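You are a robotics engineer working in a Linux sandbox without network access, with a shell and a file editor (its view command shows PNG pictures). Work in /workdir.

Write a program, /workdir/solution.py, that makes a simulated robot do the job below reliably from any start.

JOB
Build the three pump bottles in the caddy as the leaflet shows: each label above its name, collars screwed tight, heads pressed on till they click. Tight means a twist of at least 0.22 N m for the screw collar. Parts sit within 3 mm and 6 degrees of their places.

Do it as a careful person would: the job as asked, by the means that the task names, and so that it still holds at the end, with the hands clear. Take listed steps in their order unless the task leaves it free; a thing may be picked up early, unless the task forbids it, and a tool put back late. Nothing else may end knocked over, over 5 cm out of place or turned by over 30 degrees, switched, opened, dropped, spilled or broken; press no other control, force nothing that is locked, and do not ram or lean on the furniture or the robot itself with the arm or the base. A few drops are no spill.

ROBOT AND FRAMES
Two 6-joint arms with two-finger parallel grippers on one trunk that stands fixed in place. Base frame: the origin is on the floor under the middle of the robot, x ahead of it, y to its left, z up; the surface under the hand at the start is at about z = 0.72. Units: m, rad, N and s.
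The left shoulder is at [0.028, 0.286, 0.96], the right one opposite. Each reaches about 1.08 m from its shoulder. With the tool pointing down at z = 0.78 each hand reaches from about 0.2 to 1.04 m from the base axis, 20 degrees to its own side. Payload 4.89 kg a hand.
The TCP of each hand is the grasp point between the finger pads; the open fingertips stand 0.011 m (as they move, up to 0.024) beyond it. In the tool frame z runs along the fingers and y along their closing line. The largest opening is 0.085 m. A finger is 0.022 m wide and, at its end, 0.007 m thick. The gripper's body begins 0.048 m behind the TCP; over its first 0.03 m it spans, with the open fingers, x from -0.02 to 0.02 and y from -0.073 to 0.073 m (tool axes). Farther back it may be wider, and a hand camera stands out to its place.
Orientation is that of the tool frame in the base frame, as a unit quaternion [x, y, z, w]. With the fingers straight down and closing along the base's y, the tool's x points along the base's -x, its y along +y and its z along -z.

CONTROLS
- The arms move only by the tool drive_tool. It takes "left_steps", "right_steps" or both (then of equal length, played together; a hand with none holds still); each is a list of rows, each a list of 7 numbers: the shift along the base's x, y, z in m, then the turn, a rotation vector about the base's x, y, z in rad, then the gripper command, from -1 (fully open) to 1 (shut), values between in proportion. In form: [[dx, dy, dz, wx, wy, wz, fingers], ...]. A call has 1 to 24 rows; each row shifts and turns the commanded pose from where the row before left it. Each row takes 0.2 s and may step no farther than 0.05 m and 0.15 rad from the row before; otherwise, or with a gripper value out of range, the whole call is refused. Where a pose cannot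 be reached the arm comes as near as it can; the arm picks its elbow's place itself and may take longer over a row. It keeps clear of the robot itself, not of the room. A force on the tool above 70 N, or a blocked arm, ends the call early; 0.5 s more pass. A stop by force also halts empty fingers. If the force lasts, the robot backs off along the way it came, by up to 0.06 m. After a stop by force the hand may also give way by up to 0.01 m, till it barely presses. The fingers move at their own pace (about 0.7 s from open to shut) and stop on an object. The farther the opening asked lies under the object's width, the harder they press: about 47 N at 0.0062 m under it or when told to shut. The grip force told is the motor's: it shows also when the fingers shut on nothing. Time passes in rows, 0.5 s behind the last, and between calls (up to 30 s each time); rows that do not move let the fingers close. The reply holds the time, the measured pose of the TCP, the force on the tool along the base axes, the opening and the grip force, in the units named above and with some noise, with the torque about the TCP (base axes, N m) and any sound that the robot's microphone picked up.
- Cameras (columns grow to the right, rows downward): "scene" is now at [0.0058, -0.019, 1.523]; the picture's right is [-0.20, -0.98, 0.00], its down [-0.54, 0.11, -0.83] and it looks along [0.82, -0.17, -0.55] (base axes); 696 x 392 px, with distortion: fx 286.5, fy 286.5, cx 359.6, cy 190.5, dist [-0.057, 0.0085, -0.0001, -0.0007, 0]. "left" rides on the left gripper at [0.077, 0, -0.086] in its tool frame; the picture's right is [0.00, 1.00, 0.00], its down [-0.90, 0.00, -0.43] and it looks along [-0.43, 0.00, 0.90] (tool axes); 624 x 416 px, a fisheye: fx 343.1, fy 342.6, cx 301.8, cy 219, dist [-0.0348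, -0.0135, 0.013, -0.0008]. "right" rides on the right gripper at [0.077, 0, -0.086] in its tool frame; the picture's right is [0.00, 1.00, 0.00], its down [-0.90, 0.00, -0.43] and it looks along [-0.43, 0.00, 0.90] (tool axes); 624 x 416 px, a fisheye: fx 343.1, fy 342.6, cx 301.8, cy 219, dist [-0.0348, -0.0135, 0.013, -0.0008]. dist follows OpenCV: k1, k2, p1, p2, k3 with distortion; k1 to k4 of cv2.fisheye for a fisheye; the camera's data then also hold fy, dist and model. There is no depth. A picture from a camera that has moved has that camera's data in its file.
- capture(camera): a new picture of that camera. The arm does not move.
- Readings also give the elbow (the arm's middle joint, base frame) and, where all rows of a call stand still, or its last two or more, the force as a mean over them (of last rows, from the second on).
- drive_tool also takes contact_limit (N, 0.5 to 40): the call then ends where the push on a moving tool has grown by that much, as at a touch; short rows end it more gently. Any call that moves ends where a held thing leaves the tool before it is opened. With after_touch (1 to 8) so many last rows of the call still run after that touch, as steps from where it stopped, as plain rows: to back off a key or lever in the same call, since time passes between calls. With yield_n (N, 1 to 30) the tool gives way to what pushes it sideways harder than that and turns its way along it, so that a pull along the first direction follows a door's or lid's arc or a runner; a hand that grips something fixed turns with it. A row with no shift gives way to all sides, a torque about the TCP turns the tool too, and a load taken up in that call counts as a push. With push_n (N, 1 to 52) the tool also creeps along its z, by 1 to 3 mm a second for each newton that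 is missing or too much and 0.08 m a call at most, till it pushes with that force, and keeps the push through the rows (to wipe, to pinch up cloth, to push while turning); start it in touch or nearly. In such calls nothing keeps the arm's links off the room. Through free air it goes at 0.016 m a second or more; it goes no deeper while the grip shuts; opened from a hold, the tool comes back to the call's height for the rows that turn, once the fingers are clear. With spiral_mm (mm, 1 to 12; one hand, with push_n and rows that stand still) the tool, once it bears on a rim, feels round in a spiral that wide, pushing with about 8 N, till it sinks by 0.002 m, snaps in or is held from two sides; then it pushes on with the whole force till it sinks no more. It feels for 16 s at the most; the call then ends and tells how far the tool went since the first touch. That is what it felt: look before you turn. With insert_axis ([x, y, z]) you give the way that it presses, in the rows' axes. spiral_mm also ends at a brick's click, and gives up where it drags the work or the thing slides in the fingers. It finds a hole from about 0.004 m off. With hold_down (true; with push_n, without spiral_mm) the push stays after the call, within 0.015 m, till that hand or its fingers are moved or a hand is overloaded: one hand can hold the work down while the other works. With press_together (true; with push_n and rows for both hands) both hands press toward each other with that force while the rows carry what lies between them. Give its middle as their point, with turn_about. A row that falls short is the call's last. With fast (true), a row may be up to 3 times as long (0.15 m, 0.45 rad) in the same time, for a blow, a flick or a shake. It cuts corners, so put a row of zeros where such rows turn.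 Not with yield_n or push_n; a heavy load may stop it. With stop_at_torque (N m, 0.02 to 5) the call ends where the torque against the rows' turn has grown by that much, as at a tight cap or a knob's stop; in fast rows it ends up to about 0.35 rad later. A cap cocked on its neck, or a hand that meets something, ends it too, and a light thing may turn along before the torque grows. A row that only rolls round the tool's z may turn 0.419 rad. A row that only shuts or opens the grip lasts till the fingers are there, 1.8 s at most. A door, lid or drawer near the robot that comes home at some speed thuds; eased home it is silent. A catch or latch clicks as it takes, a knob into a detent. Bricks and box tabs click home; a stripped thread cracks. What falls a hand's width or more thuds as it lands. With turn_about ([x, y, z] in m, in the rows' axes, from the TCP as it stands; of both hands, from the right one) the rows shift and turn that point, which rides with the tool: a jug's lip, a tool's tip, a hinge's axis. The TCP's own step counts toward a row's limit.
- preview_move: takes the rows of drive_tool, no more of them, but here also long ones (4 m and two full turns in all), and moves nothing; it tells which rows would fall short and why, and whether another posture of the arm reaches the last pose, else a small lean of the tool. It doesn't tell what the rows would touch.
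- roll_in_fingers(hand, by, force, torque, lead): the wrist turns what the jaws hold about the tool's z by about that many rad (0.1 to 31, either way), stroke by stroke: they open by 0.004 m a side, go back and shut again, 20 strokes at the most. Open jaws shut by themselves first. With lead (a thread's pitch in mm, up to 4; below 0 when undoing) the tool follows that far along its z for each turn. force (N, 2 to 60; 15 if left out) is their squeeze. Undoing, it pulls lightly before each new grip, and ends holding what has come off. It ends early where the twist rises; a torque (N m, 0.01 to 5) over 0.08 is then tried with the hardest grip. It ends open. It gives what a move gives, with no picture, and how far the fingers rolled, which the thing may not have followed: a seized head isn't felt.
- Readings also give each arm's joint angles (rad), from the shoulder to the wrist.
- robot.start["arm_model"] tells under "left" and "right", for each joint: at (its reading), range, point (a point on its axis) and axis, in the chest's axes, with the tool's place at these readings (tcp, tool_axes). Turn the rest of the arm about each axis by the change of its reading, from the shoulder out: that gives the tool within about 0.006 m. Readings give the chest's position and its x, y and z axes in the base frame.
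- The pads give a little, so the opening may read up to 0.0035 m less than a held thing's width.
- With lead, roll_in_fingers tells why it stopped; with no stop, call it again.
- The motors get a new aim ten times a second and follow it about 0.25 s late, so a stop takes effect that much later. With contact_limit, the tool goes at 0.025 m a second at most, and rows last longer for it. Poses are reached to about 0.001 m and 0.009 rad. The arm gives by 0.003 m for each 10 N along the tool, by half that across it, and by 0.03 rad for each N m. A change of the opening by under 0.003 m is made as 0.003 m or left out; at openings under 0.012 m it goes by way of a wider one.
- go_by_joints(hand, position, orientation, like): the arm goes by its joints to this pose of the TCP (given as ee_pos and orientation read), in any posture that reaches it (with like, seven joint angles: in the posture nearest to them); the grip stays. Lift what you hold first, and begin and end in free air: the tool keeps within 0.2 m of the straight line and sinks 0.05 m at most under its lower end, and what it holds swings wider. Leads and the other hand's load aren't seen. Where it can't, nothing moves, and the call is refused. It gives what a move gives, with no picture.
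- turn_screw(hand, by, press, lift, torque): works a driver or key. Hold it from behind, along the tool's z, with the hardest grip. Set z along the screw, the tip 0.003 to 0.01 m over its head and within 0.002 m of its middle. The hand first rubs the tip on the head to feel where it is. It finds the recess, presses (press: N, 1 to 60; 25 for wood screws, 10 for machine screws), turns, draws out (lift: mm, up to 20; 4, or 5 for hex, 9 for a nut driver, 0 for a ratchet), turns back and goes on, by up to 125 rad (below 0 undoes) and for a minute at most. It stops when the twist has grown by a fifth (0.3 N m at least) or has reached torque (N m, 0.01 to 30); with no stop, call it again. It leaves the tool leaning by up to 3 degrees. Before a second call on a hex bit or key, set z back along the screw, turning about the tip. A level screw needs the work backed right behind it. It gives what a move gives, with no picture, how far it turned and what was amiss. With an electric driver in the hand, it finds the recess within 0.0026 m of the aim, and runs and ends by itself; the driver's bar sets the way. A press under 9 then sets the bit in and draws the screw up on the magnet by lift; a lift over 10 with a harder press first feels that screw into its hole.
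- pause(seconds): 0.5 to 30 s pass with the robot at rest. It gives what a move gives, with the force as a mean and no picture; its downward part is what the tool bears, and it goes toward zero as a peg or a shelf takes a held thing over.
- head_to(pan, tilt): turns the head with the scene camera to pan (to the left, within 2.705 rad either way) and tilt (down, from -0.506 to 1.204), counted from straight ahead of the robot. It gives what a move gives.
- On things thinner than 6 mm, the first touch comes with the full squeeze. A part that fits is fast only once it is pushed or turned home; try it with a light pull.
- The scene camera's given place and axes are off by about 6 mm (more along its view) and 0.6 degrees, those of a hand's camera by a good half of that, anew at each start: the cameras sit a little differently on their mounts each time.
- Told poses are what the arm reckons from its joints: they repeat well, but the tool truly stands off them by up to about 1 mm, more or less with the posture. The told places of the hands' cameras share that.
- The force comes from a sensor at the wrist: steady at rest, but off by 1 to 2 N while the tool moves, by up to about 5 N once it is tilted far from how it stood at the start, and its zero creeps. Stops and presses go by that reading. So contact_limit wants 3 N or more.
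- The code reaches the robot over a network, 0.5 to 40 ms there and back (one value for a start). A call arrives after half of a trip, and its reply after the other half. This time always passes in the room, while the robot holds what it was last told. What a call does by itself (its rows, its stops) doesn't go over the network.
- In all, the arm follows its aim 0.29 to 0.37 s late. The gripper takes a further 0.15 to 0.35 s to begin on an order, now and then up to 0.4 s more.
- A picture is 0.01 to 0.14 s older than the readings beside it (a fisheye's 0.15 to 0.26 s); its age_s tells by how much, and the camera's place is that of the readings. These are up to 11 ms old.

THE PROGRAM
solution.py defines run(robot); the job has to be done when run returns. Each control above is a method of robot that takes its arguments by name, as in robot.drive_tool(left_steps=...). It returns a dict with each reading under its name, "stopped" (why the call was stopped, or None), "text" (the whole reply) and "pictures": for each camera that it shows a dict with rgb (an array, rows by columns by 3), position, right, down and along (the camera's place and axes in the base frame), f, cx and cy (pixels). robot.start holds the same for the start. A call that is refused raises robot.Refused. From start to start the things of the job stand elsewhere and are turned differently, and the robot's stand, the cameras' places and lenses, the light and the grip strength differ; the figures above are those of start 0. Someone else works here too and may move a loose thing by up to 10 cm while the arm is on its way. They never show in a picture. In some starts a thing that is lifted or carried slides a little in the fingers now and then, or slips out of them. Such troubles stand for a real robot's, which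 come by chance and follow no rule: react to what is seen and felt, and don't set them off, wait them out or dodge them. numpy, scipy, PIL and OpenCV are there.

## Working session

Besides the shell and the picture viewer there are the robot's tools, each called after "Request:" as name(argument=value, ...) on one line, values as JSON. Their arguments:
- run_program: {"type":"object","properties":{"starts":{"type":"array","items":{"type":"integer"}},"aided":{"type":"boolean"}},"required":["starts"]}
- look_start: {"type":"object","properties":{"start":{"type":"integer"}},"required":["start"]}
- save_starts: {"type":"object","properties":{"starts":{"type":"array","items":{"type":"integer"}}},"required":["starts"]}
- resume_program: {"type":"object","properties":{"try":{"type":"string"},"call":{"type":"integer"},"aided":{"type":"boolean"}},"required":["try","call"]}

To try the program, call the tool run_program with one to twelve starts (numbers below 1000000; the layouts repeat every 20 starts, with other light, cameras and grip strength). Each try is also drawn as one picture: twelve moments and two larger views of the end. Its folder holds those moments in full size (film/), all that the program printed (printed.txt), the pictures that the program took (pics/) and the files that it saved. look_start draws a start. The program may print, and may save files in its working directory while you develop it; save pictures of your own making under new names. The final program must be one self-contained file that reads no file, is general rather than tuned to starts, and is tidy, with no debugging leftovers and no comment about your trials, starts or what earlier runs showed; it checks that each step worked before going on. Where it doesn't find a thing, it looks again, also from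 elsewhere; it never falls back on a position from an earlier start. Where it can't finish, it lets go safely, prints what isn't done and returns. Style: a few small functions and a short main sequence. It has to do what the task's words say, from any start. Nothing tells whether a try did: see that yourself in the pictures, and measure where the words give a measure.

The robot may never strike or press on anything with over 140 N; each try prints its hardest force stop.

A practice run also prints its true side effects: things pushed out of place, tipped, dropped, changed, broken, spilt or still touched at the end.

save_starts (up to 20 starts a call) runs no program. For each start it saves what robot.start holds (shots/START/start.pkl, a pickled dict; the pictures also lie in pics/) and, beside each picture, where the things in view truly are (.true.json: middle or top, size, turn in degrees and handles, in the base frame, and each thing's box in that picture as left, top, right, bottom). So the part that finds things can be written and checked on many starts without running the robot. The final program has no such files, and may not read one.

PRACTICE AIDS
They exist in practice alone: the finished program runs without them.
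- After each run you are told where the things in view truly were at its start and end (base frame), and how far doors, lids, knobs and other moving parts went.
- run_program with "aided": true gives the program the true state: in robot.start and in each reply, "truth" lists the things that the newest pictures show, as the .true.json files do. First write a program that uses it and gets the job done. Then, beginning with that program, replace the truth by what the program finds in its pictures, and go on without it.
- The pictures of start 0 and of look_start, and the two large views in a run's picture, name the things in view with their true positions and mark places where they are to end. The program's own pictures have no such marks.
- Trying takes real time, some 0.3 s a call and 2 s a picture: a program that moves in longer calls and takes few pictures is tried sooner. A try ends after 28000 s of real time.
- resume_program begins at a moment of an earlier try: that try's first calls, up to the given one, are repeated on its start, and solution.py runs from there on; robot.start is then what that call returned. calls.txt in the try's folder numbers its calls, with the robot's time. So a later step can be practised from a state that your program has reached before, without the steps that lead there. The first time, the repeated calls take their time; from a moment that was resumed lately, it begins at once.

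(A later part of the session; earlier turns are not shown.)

```bash
cd /workdir; cat dev/see.py
```

```text
"""Build the three pump bottles in their caddy: bottles, pumps, collars, heads.

Things are found by fitting the outlines of their known shapes to the pictures of the hand cameras.
Poses are 4 x 4 matrices in the base frame. A hand's pose is unturned when its fingers point down.
"""
from copy import copy
from dataclasses import dataclass, replace
from functools import cache, cached_property
from itertools import permutations, product

import cv2
import numpy as np
from numpy.linalg import inv, norm
from scipy.optimize import least_squares
from scipy.spatial.transform import Rotation

MM = 0.001
UP = np.array([0, 0, 1])
TABLE = 0.72
FAIR = 0.45     # the quality from which on a new find is believed
FAINT = 0.33    # ... and a fit to a thing that is expected there
TRIES = 8       # for each step


class Trouble(Exception):
    """A step did not go as it should."""


# ---------------------------------------------------------------- poses

def pose(shift=(0, 0, 0), turn=(0, 0, 0)):
    T = np.eye(4)
    T[:3, :3], T[:3, 3] = Rotation.from_rotvec(turn).as_matrix(), shift
    return T


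def up(height):
    return pose((0, 0, height))


def spin(angle):
    return pose(turn=(0, 0, angle))


def lean(angle):
    return pose(turn=(0, -angle, 0))


def turn_of(T):
    return Rotation.from_matrix(T[:3, :3]).as_rotvec()


def yaw_of(T):
    return np.arctan2(T[1, 0] - T[0, 1], T[0, 0] + T[1, 1])


def tilt_of(T):
    return np.arccos(np.clip(T[2, 2], -1, 1))


def lean_of(T):
    return np.arctan2(T[2, 0], T[2, 2])


def heading_of(T):
    """The direction in which the top of a tilted thing points, or the turn of one that stands on an end."""
    return np.arctan2(*T[1::-1, 2 if abs(T[2, 2]) < 0.98 else 0])


def upright(T, height=None):
    return pose((*T[:2, 3], T[2, 3] if height is None else height), (0, 0, yaw_of(T)))


def apply(T, points):
    return points @ T[:3, :3].T + T[:3, 3]


def unit(v):
    return v / (norm(v, axis=-1, keepdims=True) + 1e-12)


def grid(*axes):
    """All combinations of the values (mm), as points (m)."""
    return np.stack(np.meshgrid(*axes, indexing='ij'), -1).reshape(-1, 3) * MM


def span(reach, step):
    return np.arange(-(reach // step), reach // step + 1) * step


# ---------------------------------------------------------------- shapes

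class Block:
    """A prism with round corners, given in mm. One without height is only a drawn line."""

    def __init__(self, half_x, half_y, corner, foot, top, fillet=0, at=(0, 0, 0), leaning=0):
        self.core = np.array([half_x - corner, half_y - corner]) * MM
        self.corner, self.foot, self.top, self.fillet = np.array([corner, foot, top, fillet]) * MM
        self.frame = pose(np.array(at) * MM) @ lean(leaning)
        angles = np.linspace(0, 2 * np.pi, 721) + 1e-3
        rim = self.farthest(np.c_[np.cos(angles), np.sin(angles)])
        run = np.r_[0, np.cumsum(norm(np.diff(rim, axis=0), axis=1))]
        stops = np.linspace(0, run[-1], int(min(run[-1] / (2 * MM), 60 + run[-1] / (12 * MM))), endpoint=False)
        self.rim = np.c_[np.interp(stops, run, rim[:, 0]), np.interp(stops, run, rim[:, 1])]

    def farthest(self, normals):
        return np.sign(normals) * self.core + self.corner * normals

    def shell(self):
        heights = np.linspace(self.foot, self.top, 2 + min(int((self.top - self.foot) / (7 * MM)), 10))
        layers = [(1, z) for z in heights] + [(scale, self.foot) for scale in (0.2, 0.6)]
        return apply(self.frame, np.array([[*(scale * xy), z] for scale, z in layers for xy in self.rim[::2]]))

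    def distance(self, points):
        def past(a, b):
            return np.hypot(np.maximum(a, 0), np.maximum(b, 0)) + np.minimum(np.maximum(a, b), 0)

        x, y, z = np.moveaxis((points - self.frame[:3, 3]) @ self.frame[:3, :3], -1, 0)
        side = past(np.abs(x) - self.core[0], np.abs(y) - self.core[1]) - self.corner
        end = np.abs(z - (self.foot + self.top) / 2) - (self.top - self.foot) / 2
        return past(side + self.fillet, end + self.fillet) - self.fillet

    def edges(self, eye):
        """Points and directions along the two rims and the two side contours, as seen from the eye."""
        eye = apply(inv(self.frame), eye)
        out = np.pad(unit(np.sign(self.rim) * np.maximum(np.abs(self.rim) - self.core + 1e-5, 0)), ((0, 0), (0, 1)))
        along = np.cross(UP, out)
        points, directions = [], []
        for z, end in {self.foot: -UP, self.top: UP}.items():
            rim = np.c_[self.rim, np.full(len(out), z)]
            grazing = unit(np.cross(along, eye - rim))
            grazing *= np.sign((grazing * (out + end)).sum(1))[:, None]
            keep = ((grazing @ end > 0) & ((grazing * out).sum(1) > 0)) | (self.fillet == 0)
            points.append((rim + self.fillet * (grazing - out - end))[keep])
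            directions.append(along[keep])
        heights = np.arange(self.foot + self.fillet + MM, self.top - self.fillet, max(2 * MM, (self.top - self.foot) / 16))
        for side in (-1, 1):
            xy = np.zeros(2)
            for _ in range(3):
                xy = self.farthest(unit(eye[:2] - xy)[::-1] * [-side, side])
            points.append(np.c_[np.tile(xy, (len(heights), 1)), heights])
            directions.append(np.tile(UP, (len(heights), 1)))
        return apply(self.frame, np.vstack(points)), np.vstack(directions) @ self.frame[:3, :3].T


def rod(radius, foot, top, **more):
    return Block(radius, radius, radius, foot, top, **more)


def ring(radius, z, count):
    angles = np.pi / 4 + np.arange(count) * 2 * np.pi / count
    return np.c_[radius * np.cos(angles), radius * np.sin(angles), np.full(count, z)] * MM


@dataclass(eq=False)
class Kind:
    """A kind of thing. Its frame stands under its foot; labels and spouts face along -x."""
    name: str
    blocks: list
    colour: str = ''
    spots: np.ndarray = None    # points that show its colour
    rests: tuple = ()           # ways to rest: its tilt, its roll, and the step between the headings to try
    round: bool = False         # whether it may stand at any turn about its axis
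    width: float = 0.0          # between the fingers
    holds: tuple = ()           # heights on its axis (mm) at which to pinch it; all but the first when it lies
    leaning: float = 0.0        # the hand's best lean on it
    entry: float = 0.0          # height of its foot over the table where it begins to enter its place
    landing: float = 0.0        # ... where it comes to rest there
    seat: float = 0.0           # ... when it is home

    @cached_property
    def shell(self):
        return np.vstack([block.shell() for block in self.blocks])

    @cached_property
    def box(self):
        return (self.shell.max(0) + self.shell.min(0)) / 2, np.ptp(self.shell, axis=0) / 2


@dataclass(eq=False)
class Thing:
    kind: Kind
    pose: np.ndarray
    quality: float = 0.0        # how well it fits the picture, up to 1

    @property
    def middle(self):
        main = self.kind.blocks[0]
        return (self.pose @ main.frame @ up((main.foot + main.top) / 2))[:3, 3]

    @property
    def lies(self):
        return tilt_of(self.pose) > 0.6

    @property
    def spots(self):
        """The upper ones of the points that show its colour."""
        spots = apply(self.pose, self.kind.spots)
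        return spots[spots[:, 2] > np.median(spots[:, 2]) - 5 * MM]

    @cached_property
    def shell(self):
        return apply(self.pose, self.kind.shell)

    def moved(self, shift=(0, 0, 0), turn=(0, 0, 0)):
        """The thing, shifted and turned about its middle."""
        return Thing(self.kind, pose(self.middle + shift, turn) @ pose(-self.middle) @ self.pose, self.quality)

    def swivelled(self, reach, step, axis=UP):
        return [self.moved(turn=angle * axis) for angle in span(reach, step)]

    def touches(self, points, margin):
        """Which of the points come nearer to the thing than the margin."""
        local, (centre, half) = apply(inv(self.pose), points), self.kind.box
        near = (np.abs(local - centre) < half + margin).all(-1)
        if near.any():
            local = local[near]
            near[near] = np.min([block.distance(local) for block in self.kind.blocks if block.top > block.foot], axis=0) < margin
        return near


def fits_between(points, things, margin):
    """Whether the points keep this far from all the things."""
    return not any(thing.touches(points, margin).any() for thing in things)


def joined(things):
    """Several things as one, in the frame of the first."""
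    blocks = []
    for thing in things:
        for block in map(copy, thing.kind.blocks):
            block.frame = inv(things[0].pose) @ thing.pose @ block.frame
            blocks.append(block)
    return Thing(replace(things[0].kind, blocks=blocks), things[0].pose)


def gripper(opening):
    half, tip = opening / 2 / MM, 13 * (opening / 0.085) ** 2 - 24
    blocks = [Block(20, 42, 0, 48, 78), rod(45, 78, 240)]
    for side in (-1, 1):
        blocks += [Block(11, 4, 0, tip, tip + 38, at=(0, side * (half + 4), 0)),
                   Block(8, 6, 0, tip + 14, tip + 55, at=(0, side * (half + 8), 0)),
                   Block(20, 19, 0, tip + 47, 60, at=(0, side * (0.55 * half + 30), 0))]
    return Kind('hand', blocks)


FRONT = np.pi / 2
POCKETS = (74, 0, -74)
LABEL = grid([-25], [-14, 0, 14], [48, 56, 72, 80])
CAMERA = Block(11, 25, 0, 0, 35, at=(-77, 0, 86), leaning=0.445)
ARM = Kind('parked arm', [rod(110, -20, 400)])
BACKDROP = Kind('room for the leaflet', [Block(60, 190, 0, 0, 275, at=(325, 20, 0))])
CADDY = Kind('caddy', [Block(42, 116, 0, 0, 45)] + [Block(26.2, 26.2, 0, 45, 45, at=(0, y, 0)) for y in POCKETS],
             'pale', grid([-34, 34], span(108, 36), [45]))
RACK = Kind('pump board', [Block(80, 100, 0, 0, 9, at=(-45, 0, 0)), Block(25, 97, 0, 110, 117)]
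            + [Block(25, 3.8, 0, 9, 110, at=(0, y, 0)) for y in (-93.2, 93.2)]
            + [rod(8.7, 117, 117, at=(0, y, 0)) for y in (-62, 0, 62)],
            'wood', grid([-19, 19], span(90, 30), [117]))
BOTTLE = Kind('bottle', [Block(25, 25, 6, 0, 97.3, fillet=5), rod(13.1, 97, 113, fillet=1), rod(12.2, 113, 113), rod(8.8, 113, 113),
                         Block(20.3, 19.3, 0, 25, 25, at=(0, 0, 64), leaning=FRONT)],
              '', ring(24, 95, 4), ((0, 0, 0.2), (FRONT, 0, 0.2)), width=0.05, holds=(74, 40), entry=0.045, landing=0.012, seat=0.012)
BOTTLES = [replace(BOTTLE, name=colour + ' bottle', colour=colour) for colour in ('teal', 'purple', 'orange')]
PUMP = Kind('pump', [rod(13, 102, 104.2), rod(2.6, 0, 63), rod(8.2, 73, 102), rod(7, 104, 120.7), rod(5.4, 120, 132.5), rod(4, 132, 140)],
            'pale', np.vstack([ring(9, 104, 8), ring(3, 120, 4), grid([0], [0], [90, 135])]), ((0, 0, 7), (1.47, 0, 0.09)),
            round=True, width=0.014, holds=(118, 121, 87, 40), entry=0.125, landing=0.023, seat=0.023)
COLLAR = Kind('collar', [rod(17, 0, 18), rod(7.5, 18, 18), rod(14, 0, 0)],
              'pale', np.vstack([ring(12.5, 18, 8), ring(15.3, 1.5, 8)]), ((0, 0, 7), (0.43, 0, 0.785), (np.pi, 0, 7), (FRONT, 0, 0.25)),
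              round=True, width=0.0345, holds=(9, 14), entry=0.163, landing=0.1205, seat=0.113)
HEAD = Kind('head', [rod(12, 0, 16.7), rod(10.6, 16, 18.7), rod(3.5, 10, 29.7, fillet=0.01, at=(0, 0, 14.8), leaning=FRONT),
                     rod(3.4, 0, 6, at=(-29.7, 0, 14.8), leaning=2.22), rod(4.5, 0, 0)],
            'black', np.vstack([ring(7, 9, 4), grid([-17, -23, -28], [0], [13])]),
            ((0, 0, 0.25), (np.pi, 0, 0.25), (FRONT, 1.32, 0.25), (FRONT, -1.32, 0.25)),
            width=0.024, holds=(9, -4), leaning=0.4, entry=0.163, landing=0.162, seat=0.1548)
COLOURS = {  # ranges of hue, saturation and value
    'teal': ((145, 200), (0.33, 1), (0.12, 1)), 'purple': ((250, 325), (0.22, 1), (0.12, 1)),
    'orange': ((10, 40), (0.6, 1), (0.2, 1)), 'wood': ((18, 46), (0.28, 0.62), (0.3, 1)),
    'pale': ((0, 360), (0, 0.33), (0.25, 1)), 'black': ((0, 360), (0, 0.5), (0, 0.42))}


# ---------------------------------------------------------------- seeing

class View:
    """A picture from a hand's fisheye camera. Pixels and directions in it are complex numbers."""

    def __init__(self, picture, hand, mount):
        self.lens, self.hand, self.mount = picture, hand, mount
        self.told = pose(picture['position'], turn_of(np.c_[picture['right'], picture['down'], picture['along']]))
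        self.rgb = cv2.GaussianBlur(picture['rgb'].astype(np.float32), (0, 0), 0.7)
        self.hsv = cv2.cvtColor(self.rgb / 255, cv2.COLOR_RGB2HSV)
        green = self.rgb[..., 1] - self.rgb[..., ::2].max(2) > 0.04 * self.rgb[..., 1] + 1
        self.painted = {colour: (cv2.inRange(self.hsv, *np.transpose(ranges)) > 0) & (~green | (colour == 'teal'))
                        for colour, ranges in COLOURS.items()}
        slope = (cv2.Sobel(self.rgb, -1, 1, 0) + 1j * cv2.Sobel(self.rgb, -1, 0, 1)) / 8
        self.grain = (slope ** 2).sum(2) / ((np.abs(slope) ** 2).sum(2) + (1.5 + 0.03 * self.rgb.mean(2)) ** 2)

    @property
    def eye(self):
        return (self.told @ self.mount)[:3, 3]

    def project(self, points):
        x, y, z = np.moveaxis(apply(inv(self.told @ self.mount), points), -1, 0)
        r = np.hypot(x, y) + 1e-12
        angle = np.minimum(np.arctan2(r, z), 1.4)
        scale = angle * np.polyval([*self.lens['dist'][::-1], 1], angle ** 2) / r
        return self.lens['cx'] + self.lens['f'] * scale * x + 1j * (self.lens['cy'] + self.lens['fy'] * scale * y)

    def read(self, image, points):
        """The image's values where the points show; zero outside the picture."""
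        pixels, (rows, columns) = self.project(points), image.shape
        inside = (pixels.real > 4) & (pixels.real < columns - 4) & (pixels.imag > 4) & (pixels.imag < rows - 4)
        pixels = np.round(pixels * inside)
        return image[pixels.imag.astype(int), pixels.real.astype(int)] * inside

    def visible(self, points, things):
        shown = self.read(np.ones(self.grain.shape, bool), points)
        rays = points[:, None] + (self.eye - points)[:, None] * np.linspace(0.06, 0.95, 48)[:, None] ** 2
        for thing in (self.hand, *things):
            shown &= ~thing.touches(rays, -0.2 * MM).any(1)
        return shown

    def share(self, mask, points, things):
        """The share of the points that show within the mask."""
        return np.mean(self.read(mask, points) & self.visible(points, things))

    def merit(self, fit, others):
        """A fit's quality, lowered where its colour or its label does not show."""
        share = self.share(self.painted[fit.kind.colour], fit.spots, others)
        return fit.quality * min(1, 0.2 + 1.2 * share) * (0.85 if self.misses_label(fit) else 1)

    def outdone(self, fit, rivals):
        """Whether a better fit explains the same patch of colour."""
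        return any(rival.quality > fit.quality and abs(self.project(rival.spots).mean() - self.project(fit.spots).mean()) < 12
                   for rival in rivals if rival.kind.colour == fit.kind.colour)

    def misses_label(self, part):
        return part.kind in BOTTLES and not part.lies and self.share(~self.painted[part.kind.colour], apply(part.pose, LABEL), [part]) < 0.4

    def outline(self, thing, others):
        """The thing's visible edge points (in its own frame) and their normals in the picture."""
        eye = apply(inv(thing.pose), self.eye)
        points, directions = map(np.vstack, zip(*(block.edges(eye) for block in thing.kind.blocks)))
        shown = self.visible(apply(thing.pose, points), [thing, *others])
        points, directions = points[shown], directions[shown]
        along = self.project(apply(thing.pose, points + 0.1 * MM * directions)) - self.project(apply(thing.pose, points))
        return points, 1j * along / (np.abs(along) + 1e-9)

    def nearest_edges(self, pixels, normals, reach):
        """The strongest edge across each outline point, and its weight."""
        steps = span(reach + 0.5, 0.25)
        line = pixels[:, None] + normals[:, None] * steps
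        profile = np.mean([cv2.remap(self.rgb, np.float32(p.real), np.float32(p.imag), cv2.INTER_CUBIC)
                           for p in (line + side * normals[:, None] for side in (-1j, 0, 1j))], axis=0)
        slope = norm(profile[:, 4:] - profile[:, :-4], axis=2)
        peaks = (slope[:, 1:-1] >= slope[:, 2:]) & (slope[:, 1:-1] > slope[:, :-2])
        best = np.argmax(peaks * slope[:, 1:-1] / (1 + (steps[3:-3] / reach) ** 2), axis=1)
        a, b, c = (slope[np.arange(len(best)), best + k] for k in range(3))
        offset = steps[3 + best] + 0.25 * np.clip((a - c) / np.minimum(2 * (a - 2 * b + c), -1e-6), -1, 1)
        return pixels + normals * offset, peaks.any(1) * b ** 2 / (b ** 2 + (2 + 0.03 * profile.mean((1, 2))) ** 2)


def best_shift(view, thing, shifts, others=()):
    """The thing, moved by that one of the shifts which lays its outline best along the picture's edges."""
    points, normals = view.outline(thing, others)
    grain = view.read(view.grain, apply(thing.pose, points) + shifts[:, None])
    scores = (grain * normals.conj() ** 2).real.sum(1) / (len(normals) + 5)
    return Thing(thing.kind, pose(shifts[scores.argmax()]) @ thing.pose, scores.max())


def refine(view, thing, others, doubt, expected):
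    """Fit the thing's outline to the nearby edges. The doubt (mm, rad) is that about its expected pose."""
    doubt, pivot = np.array(doubt) * ([MM] * 3 + [1] * 3), pose(Thing(thing.kind, expected).spots.mean(0))
    start = inv(pivot) @ thing.pose @ inv(expected) @ pivot
    x = np.r_[start[:3, 3], turn_of(start)] / doubt

    def placed(x):
        return pivot @ pose(x[:3] * doubt[:3], x[3:] * doubt[3:]) @ inv(pivot) @ expected

    def misses(x):
        return ((view.project(apply(placed(x), points)) - edges) * normals.conj()).real

    for reach in (4, 3, 2, 1.5):
        points, normals = view.outline(Thing(thing.kind, placed(x)), others)
        if len(points) < 12:
            return Thing(thing.kind, thing.pose)
        edges, weights = view.nearest_edges(view.project(apply(placed(x), points)), normals, reach)
        slopes = np.transpose([(misses(x + step) - misses(x)) / 0.01 for step in 0.01 * np.eye(6)])
        for _ in range(4):
            weighted = slopes.T * weights / (1 + (3 * misses(x) / reach) ** 2) * 60 / len(points)
            x = x - np.linalg.solve(weighted @ slopes + np.eye(6), weighted @ misses(x) + x)
    support = weights / (1 + (misses(x) / 0.7) ** 2)
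    sides = (normals * np.exp(1j * span(1.6, 0.4))[:, None]).real ** 4     # edges must be found all round
    return Thing(thing.kind, placed(x), min(support.mean(), 1.5 * np.min(sides @ support / (sides.sum(1) + 1))))


def track(view, guesses, others, shifts, doubt):
    """Fit a thing that stands as in one of the guesses, or is moved from there by one of the shifts."""
    pairs = [(best_shift(view, guess, shifts, others), guess.pose) for guess in guesses]
    pairs.sort(key=lambda pair: -view.merit(pair[0], others))
    fits = [refine(view, shifted, others, doubt, expected) for shifted, expected in pairs[:4]]
    return max(fits, key=lambda fit: view.merit(fit, others))


def resting(kind):
    """For each way in which a loose part may rest: the part at all its headings, with its middle over the origin."""
    things = [Thing(kind, lean(tilt) @ spin(roll)) for tilt, roll, _ in kind.rests]
    heights = [TABLE + (15 if kind is PUMP and not thing.lies else 6) * MM - thing.shell[:, 2].min() for thing in things]
    return [thing.moved((*-thing.middle[:2], height)).swivelled(3.2, rest[2]) for thing, height, rest in zip(things, heights, kind.rests)]


def unsunk(view, part, others):
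    """The part, moved toward the eye till it no longer reaches into the table or a board."""
    x, y, z = min(apply(part.pose, part.kind.blocks[0].shell()), key=lambda point: point[2])
    floor = TABLE if fits_between(np.array([[x, y, TABLE + 4 * MM]]), others, 0) else TABLE + 9 * MM
    sight = view.eye - part.middle
    return part.moved(sight / sight[2] * max(0, floor - z))


def identify(view, point, rests, others, reach):
    """Fit a thing in each way of resting on the line of sight through a point. An upright pose is preferred."""
    sight, fits = point - view.eye, []
    for things in rests:
        guesses = [thing.moved(view.eye + sight * (thing.middle - view.eye)[2] / sight[2] - thing.middle) for thing in things]
        sway, odds = {1: (0.01, 1), -1: (0.02, 0.95)}.get(round(things[0].pose[2, 2], 2), (0.1, 0.88))
        fit = track(view, guesses, others, grid(span(reach, 1), span(reach, 1), [0]), (4, 4, 5, sway, sway, 0.15))
        fit = unsunk(view, fit, others)
        fits.append(replace(fit, quality=view.merit(fit, others) * odds * (1 if fits_between(fit.shell, others, -8 * MM) else 0.5)))
    return max(fits, key=lambda fit: fit.quality)


def relocate(view, part, others, reach):
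    """Fit a loose part anew, within reach (mm) of where it was seen."""
    guesses = part.swivelled(0 if part.kind.round and abs(part.pose[2, 2]) > 0.98 else 0.2, 0.05)
    fit = track(view, guesses, others, grid(span(reach, 1), span(reach, 1), span(reach / 2, 3)), (5, 5, 5, 0.1, 0.1, 0.2))
    if tilt_of(fit.pose) < 0.12:
        fit = refine(view, Thing(part.kind, upright(fit.pose)), others, (3, 3, 3, 0.001, 0.001, 0.1), upright(fit.pose))
    return unsunk(view, fit, others)


def distinct(things, apart):
    """The things from best to worst, without those that stand too near a better one."""
    kept = []
    for thing in sorted(things, key=lambda thing: -thing.quality):
        if all(norm((thing.middle - other.middle)[:2]) > apart for other in kept):
            kept.append(thing)
    return kept


def search(view, rests, others):
    """All fair fits of a kind in the view, trying each of its resting poses wherever its colour shows."""
    painted = view.painted[rests[0][0].kind.colour].copy()
    painted[int(view.project(apply(view.hand.pose, np.array([-0.011, 0, -0.011]))).imag):] = False    # the fingers' rows
    places = grid(span(220, 2.5), span(320, 2.5), [0]) + (view.eye + [0.08, 0, 0]) * [1, 1, 0]
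    guesses = []
    for thing in sum(rests, []):
        spots = thing.spots
        likely = places[view.read(painted, places[:, None] + spots[[0, -1]]).any(1)]
        likely = likely[view.read(painted, likely[:, None] + spots).mean(1) > 0.7]
        tiles = np.round(likely / max(0.04, np.ptp(spots[:, :2]) / 2))
        for tile in np.unique(tiles, axis=0):
            near = likely[(tiles == tile).all(1)]
            guesses.append(best_shift(view, thing.moved(near.mean(0)), near - near.mean(0)))
    guesses = distinct([guess for guess in guesses if fits_between(guess.middle[None], others, 0)], 15 * MM)
    guesses = [replace(guess, quality=view.merit(guess, others)) for guess in guesses[:30]]
    fits = [identify(view, guess.middle, rests, others, 4) for guess in distinct(guesses, 15 * MM)[:6] if guess.quality > 0.1]
    return distinct([fit for fit in fits if fit.quality > FAIR], 20 * MM)


def calibrate(views, caddy):
    """A camera's true seat on its hand, from views of the caddy from several sides, the last one aslant."""
    corners = grid([-42, 42], [-116, 0, 116], [45])
    doubt = np.array([5 * MM] * 3 + [0.01] * 3 + [20 * MM, 20 * MM, 1 * MM, 0.1])

    def placed(x):
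        return caddy.pose @ pose(x[6:9], (0, 0, x[9]))

    def misses(x):
        for view in views:
            view.mount = pose(x[:3], x[3:6])
        miss = np.array([view.project(apply(placed(x), corners)) for view in used]) - seen
        return np.r_[miss.real.ravel(), miss.imag.ravel(), 0.3 * x / doubt]

    x = np.zeros(10)
    for used, reach in ((views[:-1], 24), (views, 0)):
        shifts = grid(span(reach, 1.5), span(reach, 1.5), [0])
        fits = [track(view, [Thing(CADDY, placed(x))], [], shifts, (9, 9, 9, 0.1, 0.1, 0.1)) for view in used]
        seen = np.array([view.project(apply(fit.pose, corners)) for view, fit in zip(used, fits)])
        x = least_squares(misses, x, x_scale=doubt).x
    if np.abs(misses(x)).max() > 1.5 or min(fit.quality for fit in fits) < 0.6:
        raise Trouble('the views of the caddy do not agree')
    return views[0].mount, Thing(CADDY, placed(x))


def bottle_order(view, caddy):
    """The bottles in the order of the colour strips over the names on the caddy's front."""
    def likeness(kind, y):
        strip = apply(caddy.pose, grid([-42], y + span(20, 2), [35]))
        hue, saturation = (view.read(view.hsv[..., channel], strip) for channel in (0, 1))
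        return np.mean(saturation * np.cos(np.radians(hue - np.mean(COLOURS[kind.colour][0]))))

    order = max(permutations(BOTTLES), key=lambda order: sum(map(likeness, order, POCKETS)))
    if min(map(likeness, order, POCKETS)) < 0.15:
        raise Trouble("the caddy's name strips cannot be read")
    return order
```

```bash
cd /workdir; sed -n 1,330p dev/act.py
```

```text
# ---------------------------------------------------------------- hands

DOWN = pose(turn=(0, np.pi, 0))
WIDE = 0.085
SLACK = 0.011           # how much wider than a part the fingers open
SKY = TABLE + 0.19      # nothing of the job stands this high
LEANS = (0, 0.25, 0.45, 0.65, 0.8, 0.88, 0.96)


@cache
def body(opening):
    return Kind('hand', gripper(opening).blocks + [CAMERA])


def rows_between(start, goal, stride, swing=0.14, laps=0):
    """Even steps from one pose to another, which never wind the wrist through a half turn."""
    a, b = (np.r_[T[:3, 3], yaw_of(T), turn_of(spin(-yaw_of(T)) @ T)] for T in (start, goal))
    a[3] += 2 * np.pi * laps
    count = 1 + int(max(norm((b - a)[:3]) / stride, (abs(b[3] - a[3]) + norm((b - a)[4:])) / swing))
    path = [pose(x[:3]) @ spin(x[3]) @ pose(turn=x[4:]) for x in np.linspace(a, b, count + 1)]
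    return [[*(q - p)[:3, 3], *turn_of(q @ inv(p))] for p, q in zip(path, path[1:])]


def lowest(T, load=None):
    """The height of the lowest point of a hand in this pose and of its load."""
    return min(apply(T, shell)[:, 2].min() for shell in (body(0).shell, *([load.shell] if load else [])))


def raised(T, load=None):
    return up(max(0, SKY - lowest(T, load))) @ T


class Hand:
    def __init__(self, robot, name):
        self.robot, self.name, self.reply = robot, name, robot.start
        self.side = 1 if name == 'left' else -1
        self.home = pose((0.5, 0.44 * self.side, TABLE + 0.3))
        self.mount, self.fingers = np.eye(4), WIDE
        self.load = None      # the part in the fingers, in the hand's frame
        self.way = None       # how that part was taken
        self.outlet = None    # the pose through which the hand has to leave
        self.other = None

    def reading(self, key):
        return self.reply[f'{self.name}_{key}']

    @property
    def pose(self):
        return pose(self.reading('ee_pos'), Rotation.from_quat(self.reading('orientation')).as_rotvec()) @ DOWN

    def wrist(self, T):
        """The middles of the wrist's joints when the hand has this pose."""
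        middle = apply(T, 0.242 * UP)
        x, y = middle[:2] - (0.06, 0.42 * self.side)
        outward = apply(spin(np.arctan2(y, x) + self.side * np.arcsin(0.134 / max(np.hypot(x, y), 0.134))), [0, self.side, 0])
        back = 0.1 * self.side * unit(np.cross(T[:3, 2], outward))
        return middle + np.array([0 * back, back, back + 0.064 * outward, back + 0.128 * outward])

    def steps(self, rows):
        return {self.name + '_steps': [[*map(float, row), 1 - 2 * self.fingers / WIDE] for row in rows]}

    def rows_to(self, goal, stride, swing=0.14):
        joints = self.reading('joint angles')
        laps = round((self.side * (joints[6] - joints[0]) - yaw_of(self.pose)) / (2 * np.pi))
        return rows_between(self.pose, goal, stride, swing, laps)

    def reaches(self, *goals):
        """Whether the arm gets through these poses with some reach to spare."""
        self.other.park()
        goals = [pose((0.02, 0, 0)) @ goal for goal in goals]
        rows = self.rows_to(goals[0], 1, 1.5) + [row for a, b in zip(goals, goals[1:]) for row in rows_between(a, b, 1, 1.5)]
        return 'fall short' not in self.robot.preview_move(**self.steps(rows))['text']

    def drive(self, rows, **options):
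        """Play the rows. Tells whether a touch ended them."""
        for first in range(0, len(rows), 24):
            self.reply = self.robot.drive_tool(**self.steps(rows[first:first + 24]), **options)
            if self.reply['stopped'] and 'as much as was asked' not in self.reply['stopped']:
                raise Trouble(self.reply['stopped'])
            if self.reply['stopped']:
                return True
        return False

    def move(self, goal, within=0.8 * MM):
        for _ in range(3):
            if norm((goal - self.pose)[:3, 3]) > within or norm(turn_of(goal @ inv(self.pose))) > 0.012:
                self.drive(self.rows_to(goal, 0.04))
        if norm((goal - self.pose)[:3, 3]) > within + 2 * MM or norm(turn_of(goal @ inv(self.pose))) > 0.03:
            raise Trouble(f'the {self.name} hand falls short of its goal')

    def feel(self, goal, force=6, stride=4 * MM):
        """Go slowly to the goal, or till something is touched. Tells whether it was."""
        return self.drive(self.rows_to(goal, stride), contact_limit=force)

    def rise(self):
        if self.outlet is not None and self.outlet[2, 3] > self.pose[2, 3] + 2 * MM:
            self.drive(self.rows_to(self.outlet, 0.025))
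        self.outlet = None
        if raised(self.pose, self.load)[2, 3] > self.pose[2, 3] + 2 * MM:
            self.drive(self.rows_to(raised(self.pose, self.load), 0.025))

    def park(self):
        self.rise()
        self.move(self.home, 5 * MM)

    def travel(self, goal):
        """Go over the top of everything to the goal, or to above it where it lies lower."""
        self.other.park()
        self.rise()
        self.move(raised(goal, self.load), 2 * MM)

    def approach(self, goal):
        """Go slowly to a goal in free air."""
        if norm((goal - self.pose)[:3, 3]) > 3 * MM and self.feel(goal, stride=5 * MM):
            raise Trouble(f'something is in the way of the {self.name} hand')

    def descend(self, goal):
        self.move(up(max(0, self.pose[2, 3] - goal[2, 3])) @ goal, 1.5 * MM)
        self.approach(goal)

    def enter(self, outlet):
        self.travel(outlet)
        self.approach(outlet)
        self.outlet = outlet

    def set_fingers(self, opening):
        self.fingers = min(opening, WIDE)
        self.drive([np.zeros(6)])

    def clasp(self, narrowest, widest):
        self.set_fingers(0)
        if not narrowest - 4 * MM < self.reading('opening') < widest + 4 * MM:
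            raise Trouble(f'the {self.name} hand has not closed on its part')

    def release(self):
        self.load = None
        self.set_fingers(self.reading('opening') + SLACK)

    def let_go(self):
        """Put back what the hand still holds, and lift it clear."""
        self.reply = self.robot.pause(seconds=1)
        if self.load and self.reading('opening') > 3 * MM:
            self.enter(self.way.outlet)
            self.feel(up(-3 * MM) @ self.way.grip)
        if self.fingers == 0:
            self.release()
        self.rise()

    def look(self):
        self.reply = self.robot.pause(seconds=0.5)
        picture = self.robot.capture(camera=self.name)['pictures'][self.name]
        return View(picture, Thing(gripper(self.reading('opening')), self.pose), self.mount)

    def look_at(self, point, distance, yaw=0, leaning=0):
        for side, more in product((yaw, 0), LEANS[:4]):
            goal = pose(point) @ spin(side) @ lean(leaning + more) @ pose(distance * np.array([-0.31, 0, 0.95]) - [-0.077, 0, 0.086])
            if self.reaches(raised(goal)):
                self.rise()
                self.fingers = WIDE
                self.travel(goal)
                return self.look()
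        raise Trouble(f'the {self.name} hand cannot look there')

    def see_load(self, view, others):
        """Where the held part is now: it may have slid or turned in the fingers."""
        kind, part = self.load.kind, Thing(self.load.kind, self.pose @ self.load.pose)
        if kind is HEAD:
            guesses = part.swivelled(0.6, 0.04)
        else:
            guesses = part.swivelled(0.09 if tilt_of(self.way.part.pose) > 0.1 else 0, 0.02, self.pose[:3, 1])
        shifts = grid(span(2, 1), span(2.1, 0.7), np.arange(-6, 30 if kind in BOTTLES else 8)) * -1 @ part.pose[:3, :3].T
        fit = track(view, guesses, others, shifts, (1, 1, 9 if kind in BOTTLES else 2, 0.01, 0.02, 0.3))
        if fit.quality < FAINT:
            raise Trouble(f'the {kind.name} is not seen in the fingers')
        return fit


# ---------------------------------------------------------------- the table

CADDY_LOOKOUTS = ((0.7, 0), (0.7, 0.1), (0.7, -0.15), (0.8, -0.05), (0.62, 0.02), (0.62, -0.15))
LOOKOUTS = (    # spots to look at, ahead of the caddy and to one side of it, and the hand's yaw and lean
    (0.06, 0.24, 0, 0), (0.11, 0.22, 0, 0.45), (-0.1, 0.14, 0, 0), (0.14, 0.06, 0, 0), (0.06, 0.24, 1.2, 0.1),
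    (0.06, 0.16, -1.2, 0.1), (-0.02, 0.42, 0, 0), (-0.1, -0.16, 0, 0), (0.08, -0.22, 0, 0))


def in_turn(choices, first):
    return choices[first % len(choices):] + choices[:first % len(choices)]


class Bench:
    """What is known of the things on the table."""

    def __init__(self, robot):
        self.robot, self.hands = robot, [Hand(robot, 'left'), Hand(robot, 'right')]
        self.hands[0].other, self.hands[1].other = self.hands[::-1]
        self.caddy, self.order = None, BOTTLES
        self.built = [[], [], []]                # the kinds that are home in each pocket
        self.play = [np.eye(4)] * 3              # how each bottle stands within its pocket
        self.loose = []

    def place(self, slot, height=0):
        return self.caddy.pose @ pose((0, POCKETS[slot] * MM, height)) @ self.play[slot]

    def stack(self, slot):
        return [Thing(kind, self.place(slot, kind.seat)) for kind in self.built[slot]]

    def fixed(self):
        return [self.caddy] + [thing for slot in range(3) for thing in self.stack(slot)]

    def around(self, part):
        others = [thing for thing in self.loose if thing.kind is not part.kind or norm(thing.middle - part.middle) > 0.02]
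        return [Thing(BACKDROP, self.caddy.pose), *self.fixed(), *others]

    def hands_for(self, point):
        """The hands, the handier one first: near the caddy the one that is there already."""
        if norm((point - self.caddy.middle)[:2]) < 0.1:
            return sorted(self.hands, key=lambda hand: norm(hand.pose[:2, 3] - point[:2]))
        return self.hands if point[1] > self.caddy.middle[1] else self.hands[::-1]

    def look_at(self, point, *how):
        return self.hands_for(point)[0].look_at(point, *how)

    def find_caddy(self, attempt):
        caddy = Thing(joined(self.fixed()).kind if self.caddy else CADDY, up(TABLE))
        for x, y in in_turn(CADDY_LOOKOUTS, attempt):
            fits = search(self.hands[y < 0].look_at((x, y, TABLE), 0.44), [caddy.swivelled(0.55, 0.05)], [])
            if fits:
                self.caddy = Thing(CADDY, upright(fits[0].pose, TABLE))
                return
        raise Trouble('the caddy is not seen')

    def locate(self, view, slot, others):
        """Fit the caddy with all that is in it anew, and then the bottle in one pocket."""
        fit = track(view, [joined(self.fixed())], others, grid(span(6, 1), span(6, 1), [0]), (3, 3, 0.5, 0.002, 0.002, 0.03))
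        if fit.quality < FAINT:
            raise Trouble('the caddy is not where it was')
        self.caddy = Thing(CADDY, upright(fit.pose, TABLE))
        if self.built[slot]:
            others = [*others, self.caddy, *(thing for other in {0, 1, 2} - {slot} for thing in self.stack(other))]
            self.settle(slot, track(view, [joined(self.stack(slot))], others, grid(span(3, 1), span(3, 1), [0]), (2, 2, 0.3, 0.002, 0.002, 0.05)))

    def settle(self, slot, bottle):
        if bottle.quality < FAINT:
            raise Trouble('a bottle is not in its pocket any more')
        self.play[slot] = self.play[slot] @ inv(self.place(slot)) @ upright(bottle.pose, TABLE)

    def survey(self, side, lookout, wanted=None):
        """Look at one side of the caddy and take stock of the loose things. The wanted kind may also have fallen over."""
        x, y, yaw, leaning = lookout
        spot = apply(self.caddy.pose, [x, side * y, 0])
        view = self.look_at(spot, 0.42, side * yaw, leaning)
        unseen = [replace(thing, quality=0) for thing in self.loose if thing.kind is RACK or norm((thing.middle - spot)[:2]) > 0.2]
        self.loose = []
        for kind in (RACK, *BOTTLES, COLLAR, PUMP, HEAD):
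            count = (1 if kind in (RACK, *BOTTLES) else 3) - sum(kind in kinds for kinds in self.built)
            rests = [Thing(RACK, up(TABLE)).swivelled(0.55, 0.05)] if kind is RACK else resting(kind)
            others = [Thing(BACKDROP, self.caddy.pose), *self.fixed(), *self.loose]
            fits = search(view, rests[:1], others) if count else []
            if kind is wanted and len(fits) < count:
                fits += search(view, rests, others)
            self.loose = [thing for thing in self.loose if not view.outdone(thing, fits)]
            fits = [fit for fit in fits if not view.outdone(fit, self.loose)] + [thing for thing in unseen if thing.kind is kind]
            self.loose += distinct(fits, 20 * MM)[:count]

    def examine(self, part, reach, yaw=0, leaning=0.3):
        """How a loose part rests, seen from close by; for a standing bottle from the side that shows its label."""
        others = self.around(part)
        for side in (yaw, 1.4, -1.4, 2.6):
            view = self.look_at(part.middle, 0.22, side, leaning)
            seen = identify(view, part.middle, resting(part.kind), others, reach)
            if not view.misses_label(seen):
                return seen if seen.quality > 0.4 else None

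    def find(self, kind, attempt):
        """The loose parts of this kind, one by one, looked for from ever other places."""
        side = -1 if kind in (PUMP, HEAD) else 1
        for lookout in in_turn(LOOKOUTS, attempt // 2):
            self.survey(side, lookout, kind)
            for part in in_turn([thing for thing in self.loose if thing.kind is kind] or [None], attempt // 2):
                seen = part and self.examine(part, 8, side * lookout[2], max(lookout[3], 0.3))
                if seen:
                    yield seen

    def inspect(self, slot, kind, height, attempt=0):
        """The part of this kind that stands at this height over a pocket, if it is there."""
        part = Thing(kind, self.place(slot, height))
        view = self.look_at(part.middle, 0.2, (0, 0.3, -0.3)[attempt % 3], 0.4)
        self.locate(view, slot, [part])
        guesses = Thing(kind, self.place(slot, height)).swivelled(3.2 if kind is HEAD else 0 if kind.round else 0.07, 0.06)
        fit = track(view, guesses, self.fixed(), grid(span(2, 1), span(2, 1), span(8, 1)), (1, 1, 5, 0.02, 0.02, 0.3))
        return fit if fit.quality > FAINT else None

    def sits(self, slot, part, highest):
        """Whether a part that was seen stands over its pocket, with its foot between its seat and this height."""
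        miss = inv(self.place(slot)) @ part.pose
        return norm(miss[:2, 3]) < 2.5 * MM and part.kind.seat - 2 * MM < miss[2, 3] < highest + 2 * MM and tilt_of(miss) < 0.08

    def let_go(self):
        for hand in self.hands:
            hand.let_go()


# ---------------------------------------------------------------- planning a move

@dataclass
class Way:
    """A way to move a part. Its poses are those of the hand."""
    part: Thing
    grip: np.ndarray
    width: float                # of the part between the fingers
    aside: np.ndarray           # the hand's lean when it sets the part aside, or None if the part goes to its place
    cost: float
    hand: Hand = None
    outlet: np.ndarray = None   # where the hand is clear of what stands near the part
    end: np.ndarray = None

    @property
    def load(self):
        return Thing(self.part.kind, inv(self.grip) @ self.part.pose)

    def over(self, part, distance):
        """The grip, moved along to where the part is seen now, and drawn back by this distance."""
        shift = part.middle + distance * unit((self.outlet - self.grip)[:3, 3])
        return pose(shift) @ spin(yaw_of(part.pose @ inv(self.part.pose))) @ pose(-self.part.middle) @ self.grip


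def swept(shell, path):
    """The points that a shell passes along straight lines through these poses."""
```

```bash
cd /workdir; sed -n 331,620p dev/act.py
```

```text
    shifts = np.vstack([np.linspace(a[:3, 3], b[:3, 3], 2 + int(norm((b - a)[:3, 3]) / 0.008)) for a, b in zip(path, path[1:])])
    return (shell @ path[0][:3, :3].T + shifts[:, None]).reshape(-1, 3)


def has_room(hand, width, path, things):
    shell = body(round(width + SLACK, 3)).shell
    things = [*things, Thing(ARM, hand.other.home)]
    return (lowest(path[0]) > TABLE - 1 * MM and fits_between(hand.wrist(path[0]), things, 0.055)
            and fits_between(apply(path[0], shell), things, 1 * MM) and fits_between(swept(shell, path), things, 1 * MM))


def grips(part):
    """The level poses of a hand that pinch a part well inside the pads, each with the width between them."""
    holds = apply(part.pose, grid([0], [0], part.kind.holds))
    floor = max(holds[0, 2] - 13 * MM, part.shell[:, 2].min() + 0.5 * MM)
    for hold, turn, leaning in product(holds if part.lies else holds[:1], span(3.2, np.pi / 12)[1:], np.union1d(LEANS, np.negative(LEANS))):
        pads = pose((*hold[:2], floor + (2 + 7 * np.cos(leaning) + 11 * abs(np.sin(leaning))) * MM))
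        grip = pads @ spin(heading_of(part.pose) + turn) @ lean(leaning) @ up(0.016)
        x, y, z = apply(inv(grip), part.shell).T
        inset = np.minimum(11 * MM - np.abs(x), z + 23 * MM)
        between, held = y[inset > -1.5 * MM], y[inset > 2 * MM]
        if len(held) and np.ptp(between) < min(np.ptp(held) + 1.5 * MM, WIDE - SLACK):
            yield grip @ pose((0, (between.min() + between.max()) / 2, 0)), np.ptp(between)


def ways(part):
    """Ways to take a part to its place; failing that to stand it up, to turn it on its side or to get it into the open."""
    kind, tilt = part.kind, tilt_of(part.pose)
    for grip, width in grips(part):
        held, leaning = inv(part.pose) @ grip, lean_of(grip)
        square = abs(width / kind.width - 1) < 0.15 and abs(held[2, 1]) < 0.13
        askew = 0 if kind.round else abs(yaw_of(held))
        cost = 0.25 * abs(yaw_of(grip))
        if square and tilt_of(held) < 0.85 and askew < 0.55 and (kind is PUMP or not part.lies):
            yield Way(part, grip, width, None, cost + abs(lean_of(held) - kind.leaning) + (lean_of(held) < -0.1) + 0.5 * askew)
        for swing in (0, (tilt if tilt < 2.2 else FRONT) * -np.sign(leaning)) if square and kind is not PUMP else (0,):
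            way = Way(part, grip, width, lean(leaning + swing), cost + 10 + abs(leaning) + 2 * (not square) + (leaning + swing < -0.1))
            rest = Thing(kind, way.aside @ way.load.pose)
            way.cost += 10 * tilt_of(rest.pose) + 200 * (rest.middle[2] - lowest(way.aside, way.load))
            if abs(leaning + swing) < 0.97 and (tilt_of(rest.pose) < tilt - 0.3 if swing else part.lies or kind is not PUMP):
                yield way


def free_ends(bench, hand, way, things):
    """Poses of the hand that set its part down on free table in front of the caddy; a lying part points sideways."""
    rest = Thing(way.part.kind, way.aside @ way.load.pose)
    for y, yaw in product((0.08, 0.2, -0.05), (0, 0.8, -0.8, 1.6, -1.6)):
        spot = bench.caddy.pose @ pose((-0.14, hand.side * y, 0)) @ spin(yaw + hand.side * FRONT * rest.lies - heading_of(rest.pose))
        end = spot @ pose((*-rest.middle[:2], -lowest(way.aside, way.load))) @ way.aside
        if fits_between(apply(end, way.load.shell), things, 0.025):
            yield end


def plan(bench, part, slot):
    """The plainest way to move a part for which a hand has room and reach."""
    things, seated = bench.around(part), part.middle[2] > TABLE + 0.058
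    options = list(ways(part))
    for rank, way in sorted(product((0, 1), options), key=lambda option: 3 * option[0] + option[1].cost):
        hand = way.hand = bench.hands_for(part.middle)[rank]
        way.outlet = up(0.17) @ way.grip if seated else way.grip @ up(0.09 / max(abs(np.sin(lean_of(way.grip))), 0.53))
        path = [way.grip, way.outlet, raised(way.outlet, way.load)]
        if not (has_room(hand, way.width, path, [part, *things]) and (seated or fits_between(swept(way.load.shell, path), things, -3 * MM))
                and hand.reaches(path[2], *path)):
            continue
        turn = spin(-yaw_of(inv(way.load.pose)) * part.kind.round)
        ends = [bench.place(slot, part.kind.landing) @ turn @ inv(way.load.pose)] if way.aside is None else free_ends(bench, hand, way, things)
        for way.end in ends:
            if has_room(hand, way.width, [way.end, raised(way.end)], things) and hand.reaches(path[2], raised(way.end, way.load), way.end):
                return way


# ---------------------------------------------------------------- steps

def hover(bench, way):
    """Bring the open hand near a part and look at it once more: it may also be resting on its other end."""
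    way.hand.fingers = way.width + SLACK
    way.hand.enter(way.outlet)
    way.hand.approach(way.over(way.part, 0.06))
    view, others = way.hand.look(), bench.around(way.part)
    part, flipped = (relocate(view, way.part.moved(turn=angle * way.part.pose[:3, 0]), others, 6) for angle in (0, np.pi))
    if part.quality < FAINT:
        raise Trouble(f'the {part.kind.name} is not where it was')
    return flipped if part.kind in (COLLAR, HEAD) and flipped.quality > part.quality + 0.03 else part


def pick(bench, way, part):
    hand, kind = way.hand, part.kind
    hand.move(way.over(part, 0.06))
    blocked = hand.feel(way.over(part, 0), stride=5 * MM)
    closer = relocate(hand.look(), part, bench.around(part), 4)
    part = closer if closer.quality > FAINT else part
    shortfall = (hand.pose - way.over(part, 0))[:3, 3] @ unit((way.outlet - way.grip)[:3, 3])
    if shortfall > 8 * MM:
        raise Trouble(f'the fingers do not get down round the {kind.name}')
    hand.move(way.over(part, shortfall + blocked * MM))
    hand.clasp(way.width if way.aside is None else min(way.width, kind.width) - 2 * MM, way.width)
    held = inv(hand.pose) @ part.pose
    hand.load = Thing(kind, held @ spin(yaw_of(inv(held)) * kind.round))
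    hand.outlet = hand.pose @ inv(way.grip) @ way.outlet
    hand.way = replace(way, grip=hand.pose, outlet=hand.outlet)
    bench.loose = [thing for thing in bench.loose if thing in bench.around(part)]


def set_aside(bench, hand):
    """Set the held part down on the table, and see how it has come to rest."""
    hand.travel(hand.way.end)
    hand.feel(up(-8 * MM) @ hand.way.end, 4)
    part = Thing(hand.load.kind, hand.pose @ hand.load.pose)
    hand.release()
    return bench.examine(part.moved(UP * (TABLE - part.shell[:, 2].min())), 24)


def fetch(bench, parts, slot):
    """Take one of the parts in a grip that suits its place. One that rests awkwardly is first set aside in a better way."""
    for part in parts:
        for _ in range(6):
            way = part and plan(bench, part, slot)
            if not way:
                break
            part = hover(bench, way)
            if tilt_of(inv(way.part.pose) @ part.pose) < 1:
                pick(bench, way, part)
                if way.aside is None:
                    return way.hand
                part = set_aside(bench, way.hand)
    raise Trouble('no such part is seen that a hand could take')


def aim(bench, hand, slot):
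    """From one look: the hand's pose that would set the foot of its load on the table under its place."""
    view = hand.look()
    part = hand.see_load(view, bench.fixed())
    bench.locate(view, slot, [part])
    return bench.place(slot) @ inv(part.pose) @ hand.pose


def put(bench, hand, slot):
    """Lower the held part till it rests at its place."""
    kind = hand.load.kind
    hand.travel(bench.place(slot) @ inv(hand.load.pose))
    base = aim(bench, hand, slot)
    for _ in range(3):
        hand.descend(up(kind.entry + 0.01) @ base)
        for _ in range(3):
            base = aim(bench, hand, slot)
            miss = inv(hand.pose) @ up(kind.entry + 0.01) @ base
            hand.move(hand.pose @ miss)
            if norm(miss[:3, 3]) < 1.5 * MM and norm(turn_of(miss)) < 0.03:
                break
        for _ in range(3):
            hand.feel(up(kind.landing - 6 * MM) @ base, *((3, 2 * MM) if kind is HEAD else ()))
            if hand.pose[2, 3] < base[2, 3] + kind.landing + 2 * MM:
                return
        base = aim(bench, hand, slot)
        if hand.pose[2, 3] < base[2, 3] + kind.landing + 2 * MM:
            return
        hand.drive(hand.rows_to(up(base[2, 3] + kind.entry + 0.01 - hand.pose[2, 3]) @ hand.pose, 0.01))
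    raise Trouble(f'the {kind.name} does not go into its place')


def bring(bench, slot, kind, attempt):
    """Fetch a part and set it on its place. One that is there already but sits badly is set anew."""
    seen = attempt and bench.inspect(slot, kind, kind.landing, attempt)
    if not seen or not bench.sits(slot, seen, kind.landing):
        hand = fetch(bench, [seen] if seen else bench.find(kind, attempt), slot)
        put(bench, hand, slot)
        if kind is HEAD:
            hand.feel(up(-0.022) @ hand.pose, 28, 1 * MM)
        hand.release()
        seen = bench.inspect(slot, kind, kind.landing)
    if not seen or not bench.sits(slot, seen, kind.landing):
        raise Trouble(f'the {kind.name} does not sit at its place')
    if kind in BOTTLES:
        bench.settle(slot, seen)


def stand_over(bench, slot, part):
    """Bring a hand that reaches there upright over a pocket, its fingers open for the topmost part."""
    for hand in bench.hands_for(part.middle):
        if hand.reaches(raised(bench.place(slot))):
            hand.fingers = part.kind.width + SLACK
            hand.travel(bench.place(slot))
            bench.locate(hand.look(), slot, [part])
            return hand
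    raise Trouble('neither hand reaches over the pocket')


def twist(hand, torque):
    """Turn the gripped collar clockwise in small steps till it bears this torque, and then centre its bottle."""
    start, zero = yaw_of(hand.pose), hand.reading('moment')[2]
    while hand.reading('moment')[2] - zero < torque:
        if start - yaw_of(hand.pose) > 0.7:
            raise Trouble('the collar is still loose')
        hand.drive([[0, 0, 0, 0, 0, -0.004 if hand.reading('moment')[2] - zero > 0.08 else -0.008]])
    hand.drive([[0, 0, 0, 0, 0, 0.03]] * 2)


def tighten(bench, slot, attempt):
    hand = stand_over(bench, slot, Thing(COLLAR, bench.place(slot, COLLAR.landing)))
    hand.descend(bench.place(slot, COLLAR.landing + 0.025))
    hand.reply = bench.robot.roll_in_fingers(hand=hand.name, by=22, force=7, torque=0.08, lead=3)
    hand.move(bench.place(slot, COLLAR.seat + 0.026))
    hand.clasp(COLLAR.width, COLLAR.width)
    twist(hand, 0.36)
    hand.release()
    seen = bench.inspect(slot, COLLAR, COLLAR.seat, attempt)
    if not seen or not bench.sits(slot, seen, COLLAR.seat):
        raise Trouble('the collar is not screwed down')


def press(bench, slot, attempt):
    hand = stand_over(bench, slot, Thing(HEAD, bench.place(slot, HEAD.landing)))
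    home = bench.place(slot, HEAD.seat + 0.0427)    # the shut fingertips lie on a head that is home
    hand.set_fingers(0)
    hand.descend(up(0.013) @ home)
    if not hand.feel(up(-5 * MM) @ home, 5, 3 * MM):
        raise Trouble('no head is felt on the pump')
    hand.drive([np.zeros(6)] * 15, push_n=48)
    if 'snap' not in hand.reply['text'] and hand.pose[2, 3] > home[2, 3] + 1.5 * MM:
        raise Trouble('the head has not clicked')
    hand.rise()


def point_spout(bench, slot, attempt):
    for _ in range(5):
        seen = bench.inspect(slot, HEAD, HEAD.seat, attempt)
        if not seen or not bench.sits(slot, seen, HEAD.seat):
            raise Trouble('the head is not home')
        askew = yaw_of(inv(bench.caddy.pose) @ seen.pose)
        if abs(askew) < 0.06:
            return
        hand = stand_over(bench, slot, seen)
        across = askew - np.pi * round(askew / np.pi)
        start = upright(bench.place(slot, HEAD.seat + 0.026)) @ spin(across - yaw_of(bench.play[slot]))
        end = start @ spin(-np.clip(askew, -1.2, 1.2))
        hand.descend(start)
        hand.clasp(HEAD.width, HEAD.width)
        hand.drive(hand.rows_to(end @ spin(-0.06 * np.sign(askew)), 1, 0.03))    # past the bottle's play in its pocket
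        hand.move(end)
        hand.release()
    raise Trouble('the spout does not point to the front')


def get_ready(bench, attempt):
    """Find the caddy, calibrate both cameras on it, read its strips and take stock of the pump board."""
    bench.find_caddy(attempt)
    for hand in bench.hands:
        top = apply(bench.caddy.pose, [0, 0.03 * hand.side, 0.045])
        hand.mount = np.eye(4)
        views = [hand.look_at(top, 0.29, yaw * hand.side) for yaw in (1.5, -1.5, 0)] + [hand.look_at(top, 0.22, 0, 0.65)]
        hand.mount, caddy = calibrate(views, bench.caddy)
        bench.caddy = Thing(CADDY, upright(caddy.pose, TABLE))
    bench.order = bottle_order(views[-1], caddy)
    bench.survey(-1, LOOKOUTS[0])


def persist(bench, step, *arguments):
    """Do a step; after trouble let go, find the caddy again and try anew."""
    for attempt in range(TRIES):
        try:
            if attempt:
                bench.let_go()
            if attempt > 1 and step is not get_ready:
                bench.find_caddy(attempt - 2)
            return step(bench, *arguments, attempt)
        except (Trouble, bench.robot.Refused) as trouble:
            print(f'{step.__name__}: {trouble}')
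    raise Trouble(f'gave up after {TRIES} tries')


def build(bench):
    persist(bench, get_ready)
    for kinds, finish in ((bench.order, []), ([PUMP] * 3, []), ([COLLAR] * 3, [tighten]), ([HEAD] * 3, [press, point_spout])):
        for slot, kind in enumerate(kinds):
            persist(bench, bring, slot, kind)
            for step in finish:
                persist(bench, step, slot)
            bench.built[slot].append(kind)


def run(robot):
    bench = Bench(robot)
    for stage in (lambda: build(bench), bench.let_go, *(hand.park for hand in bench.hands)):
        try:
            stage()
        except (Trouble, robot.Refused) as trouble:
            print(trouble)
    for bottle, built in zip(bench.order, bench.built):
        missing = [kind.name for kind in (bottle, PUMP, COLLAR, HEAD)[len(built):]]
        print(f'{bottle.name}:', 'not done: ' + ', '.join(missing) if missing else 'built')
```

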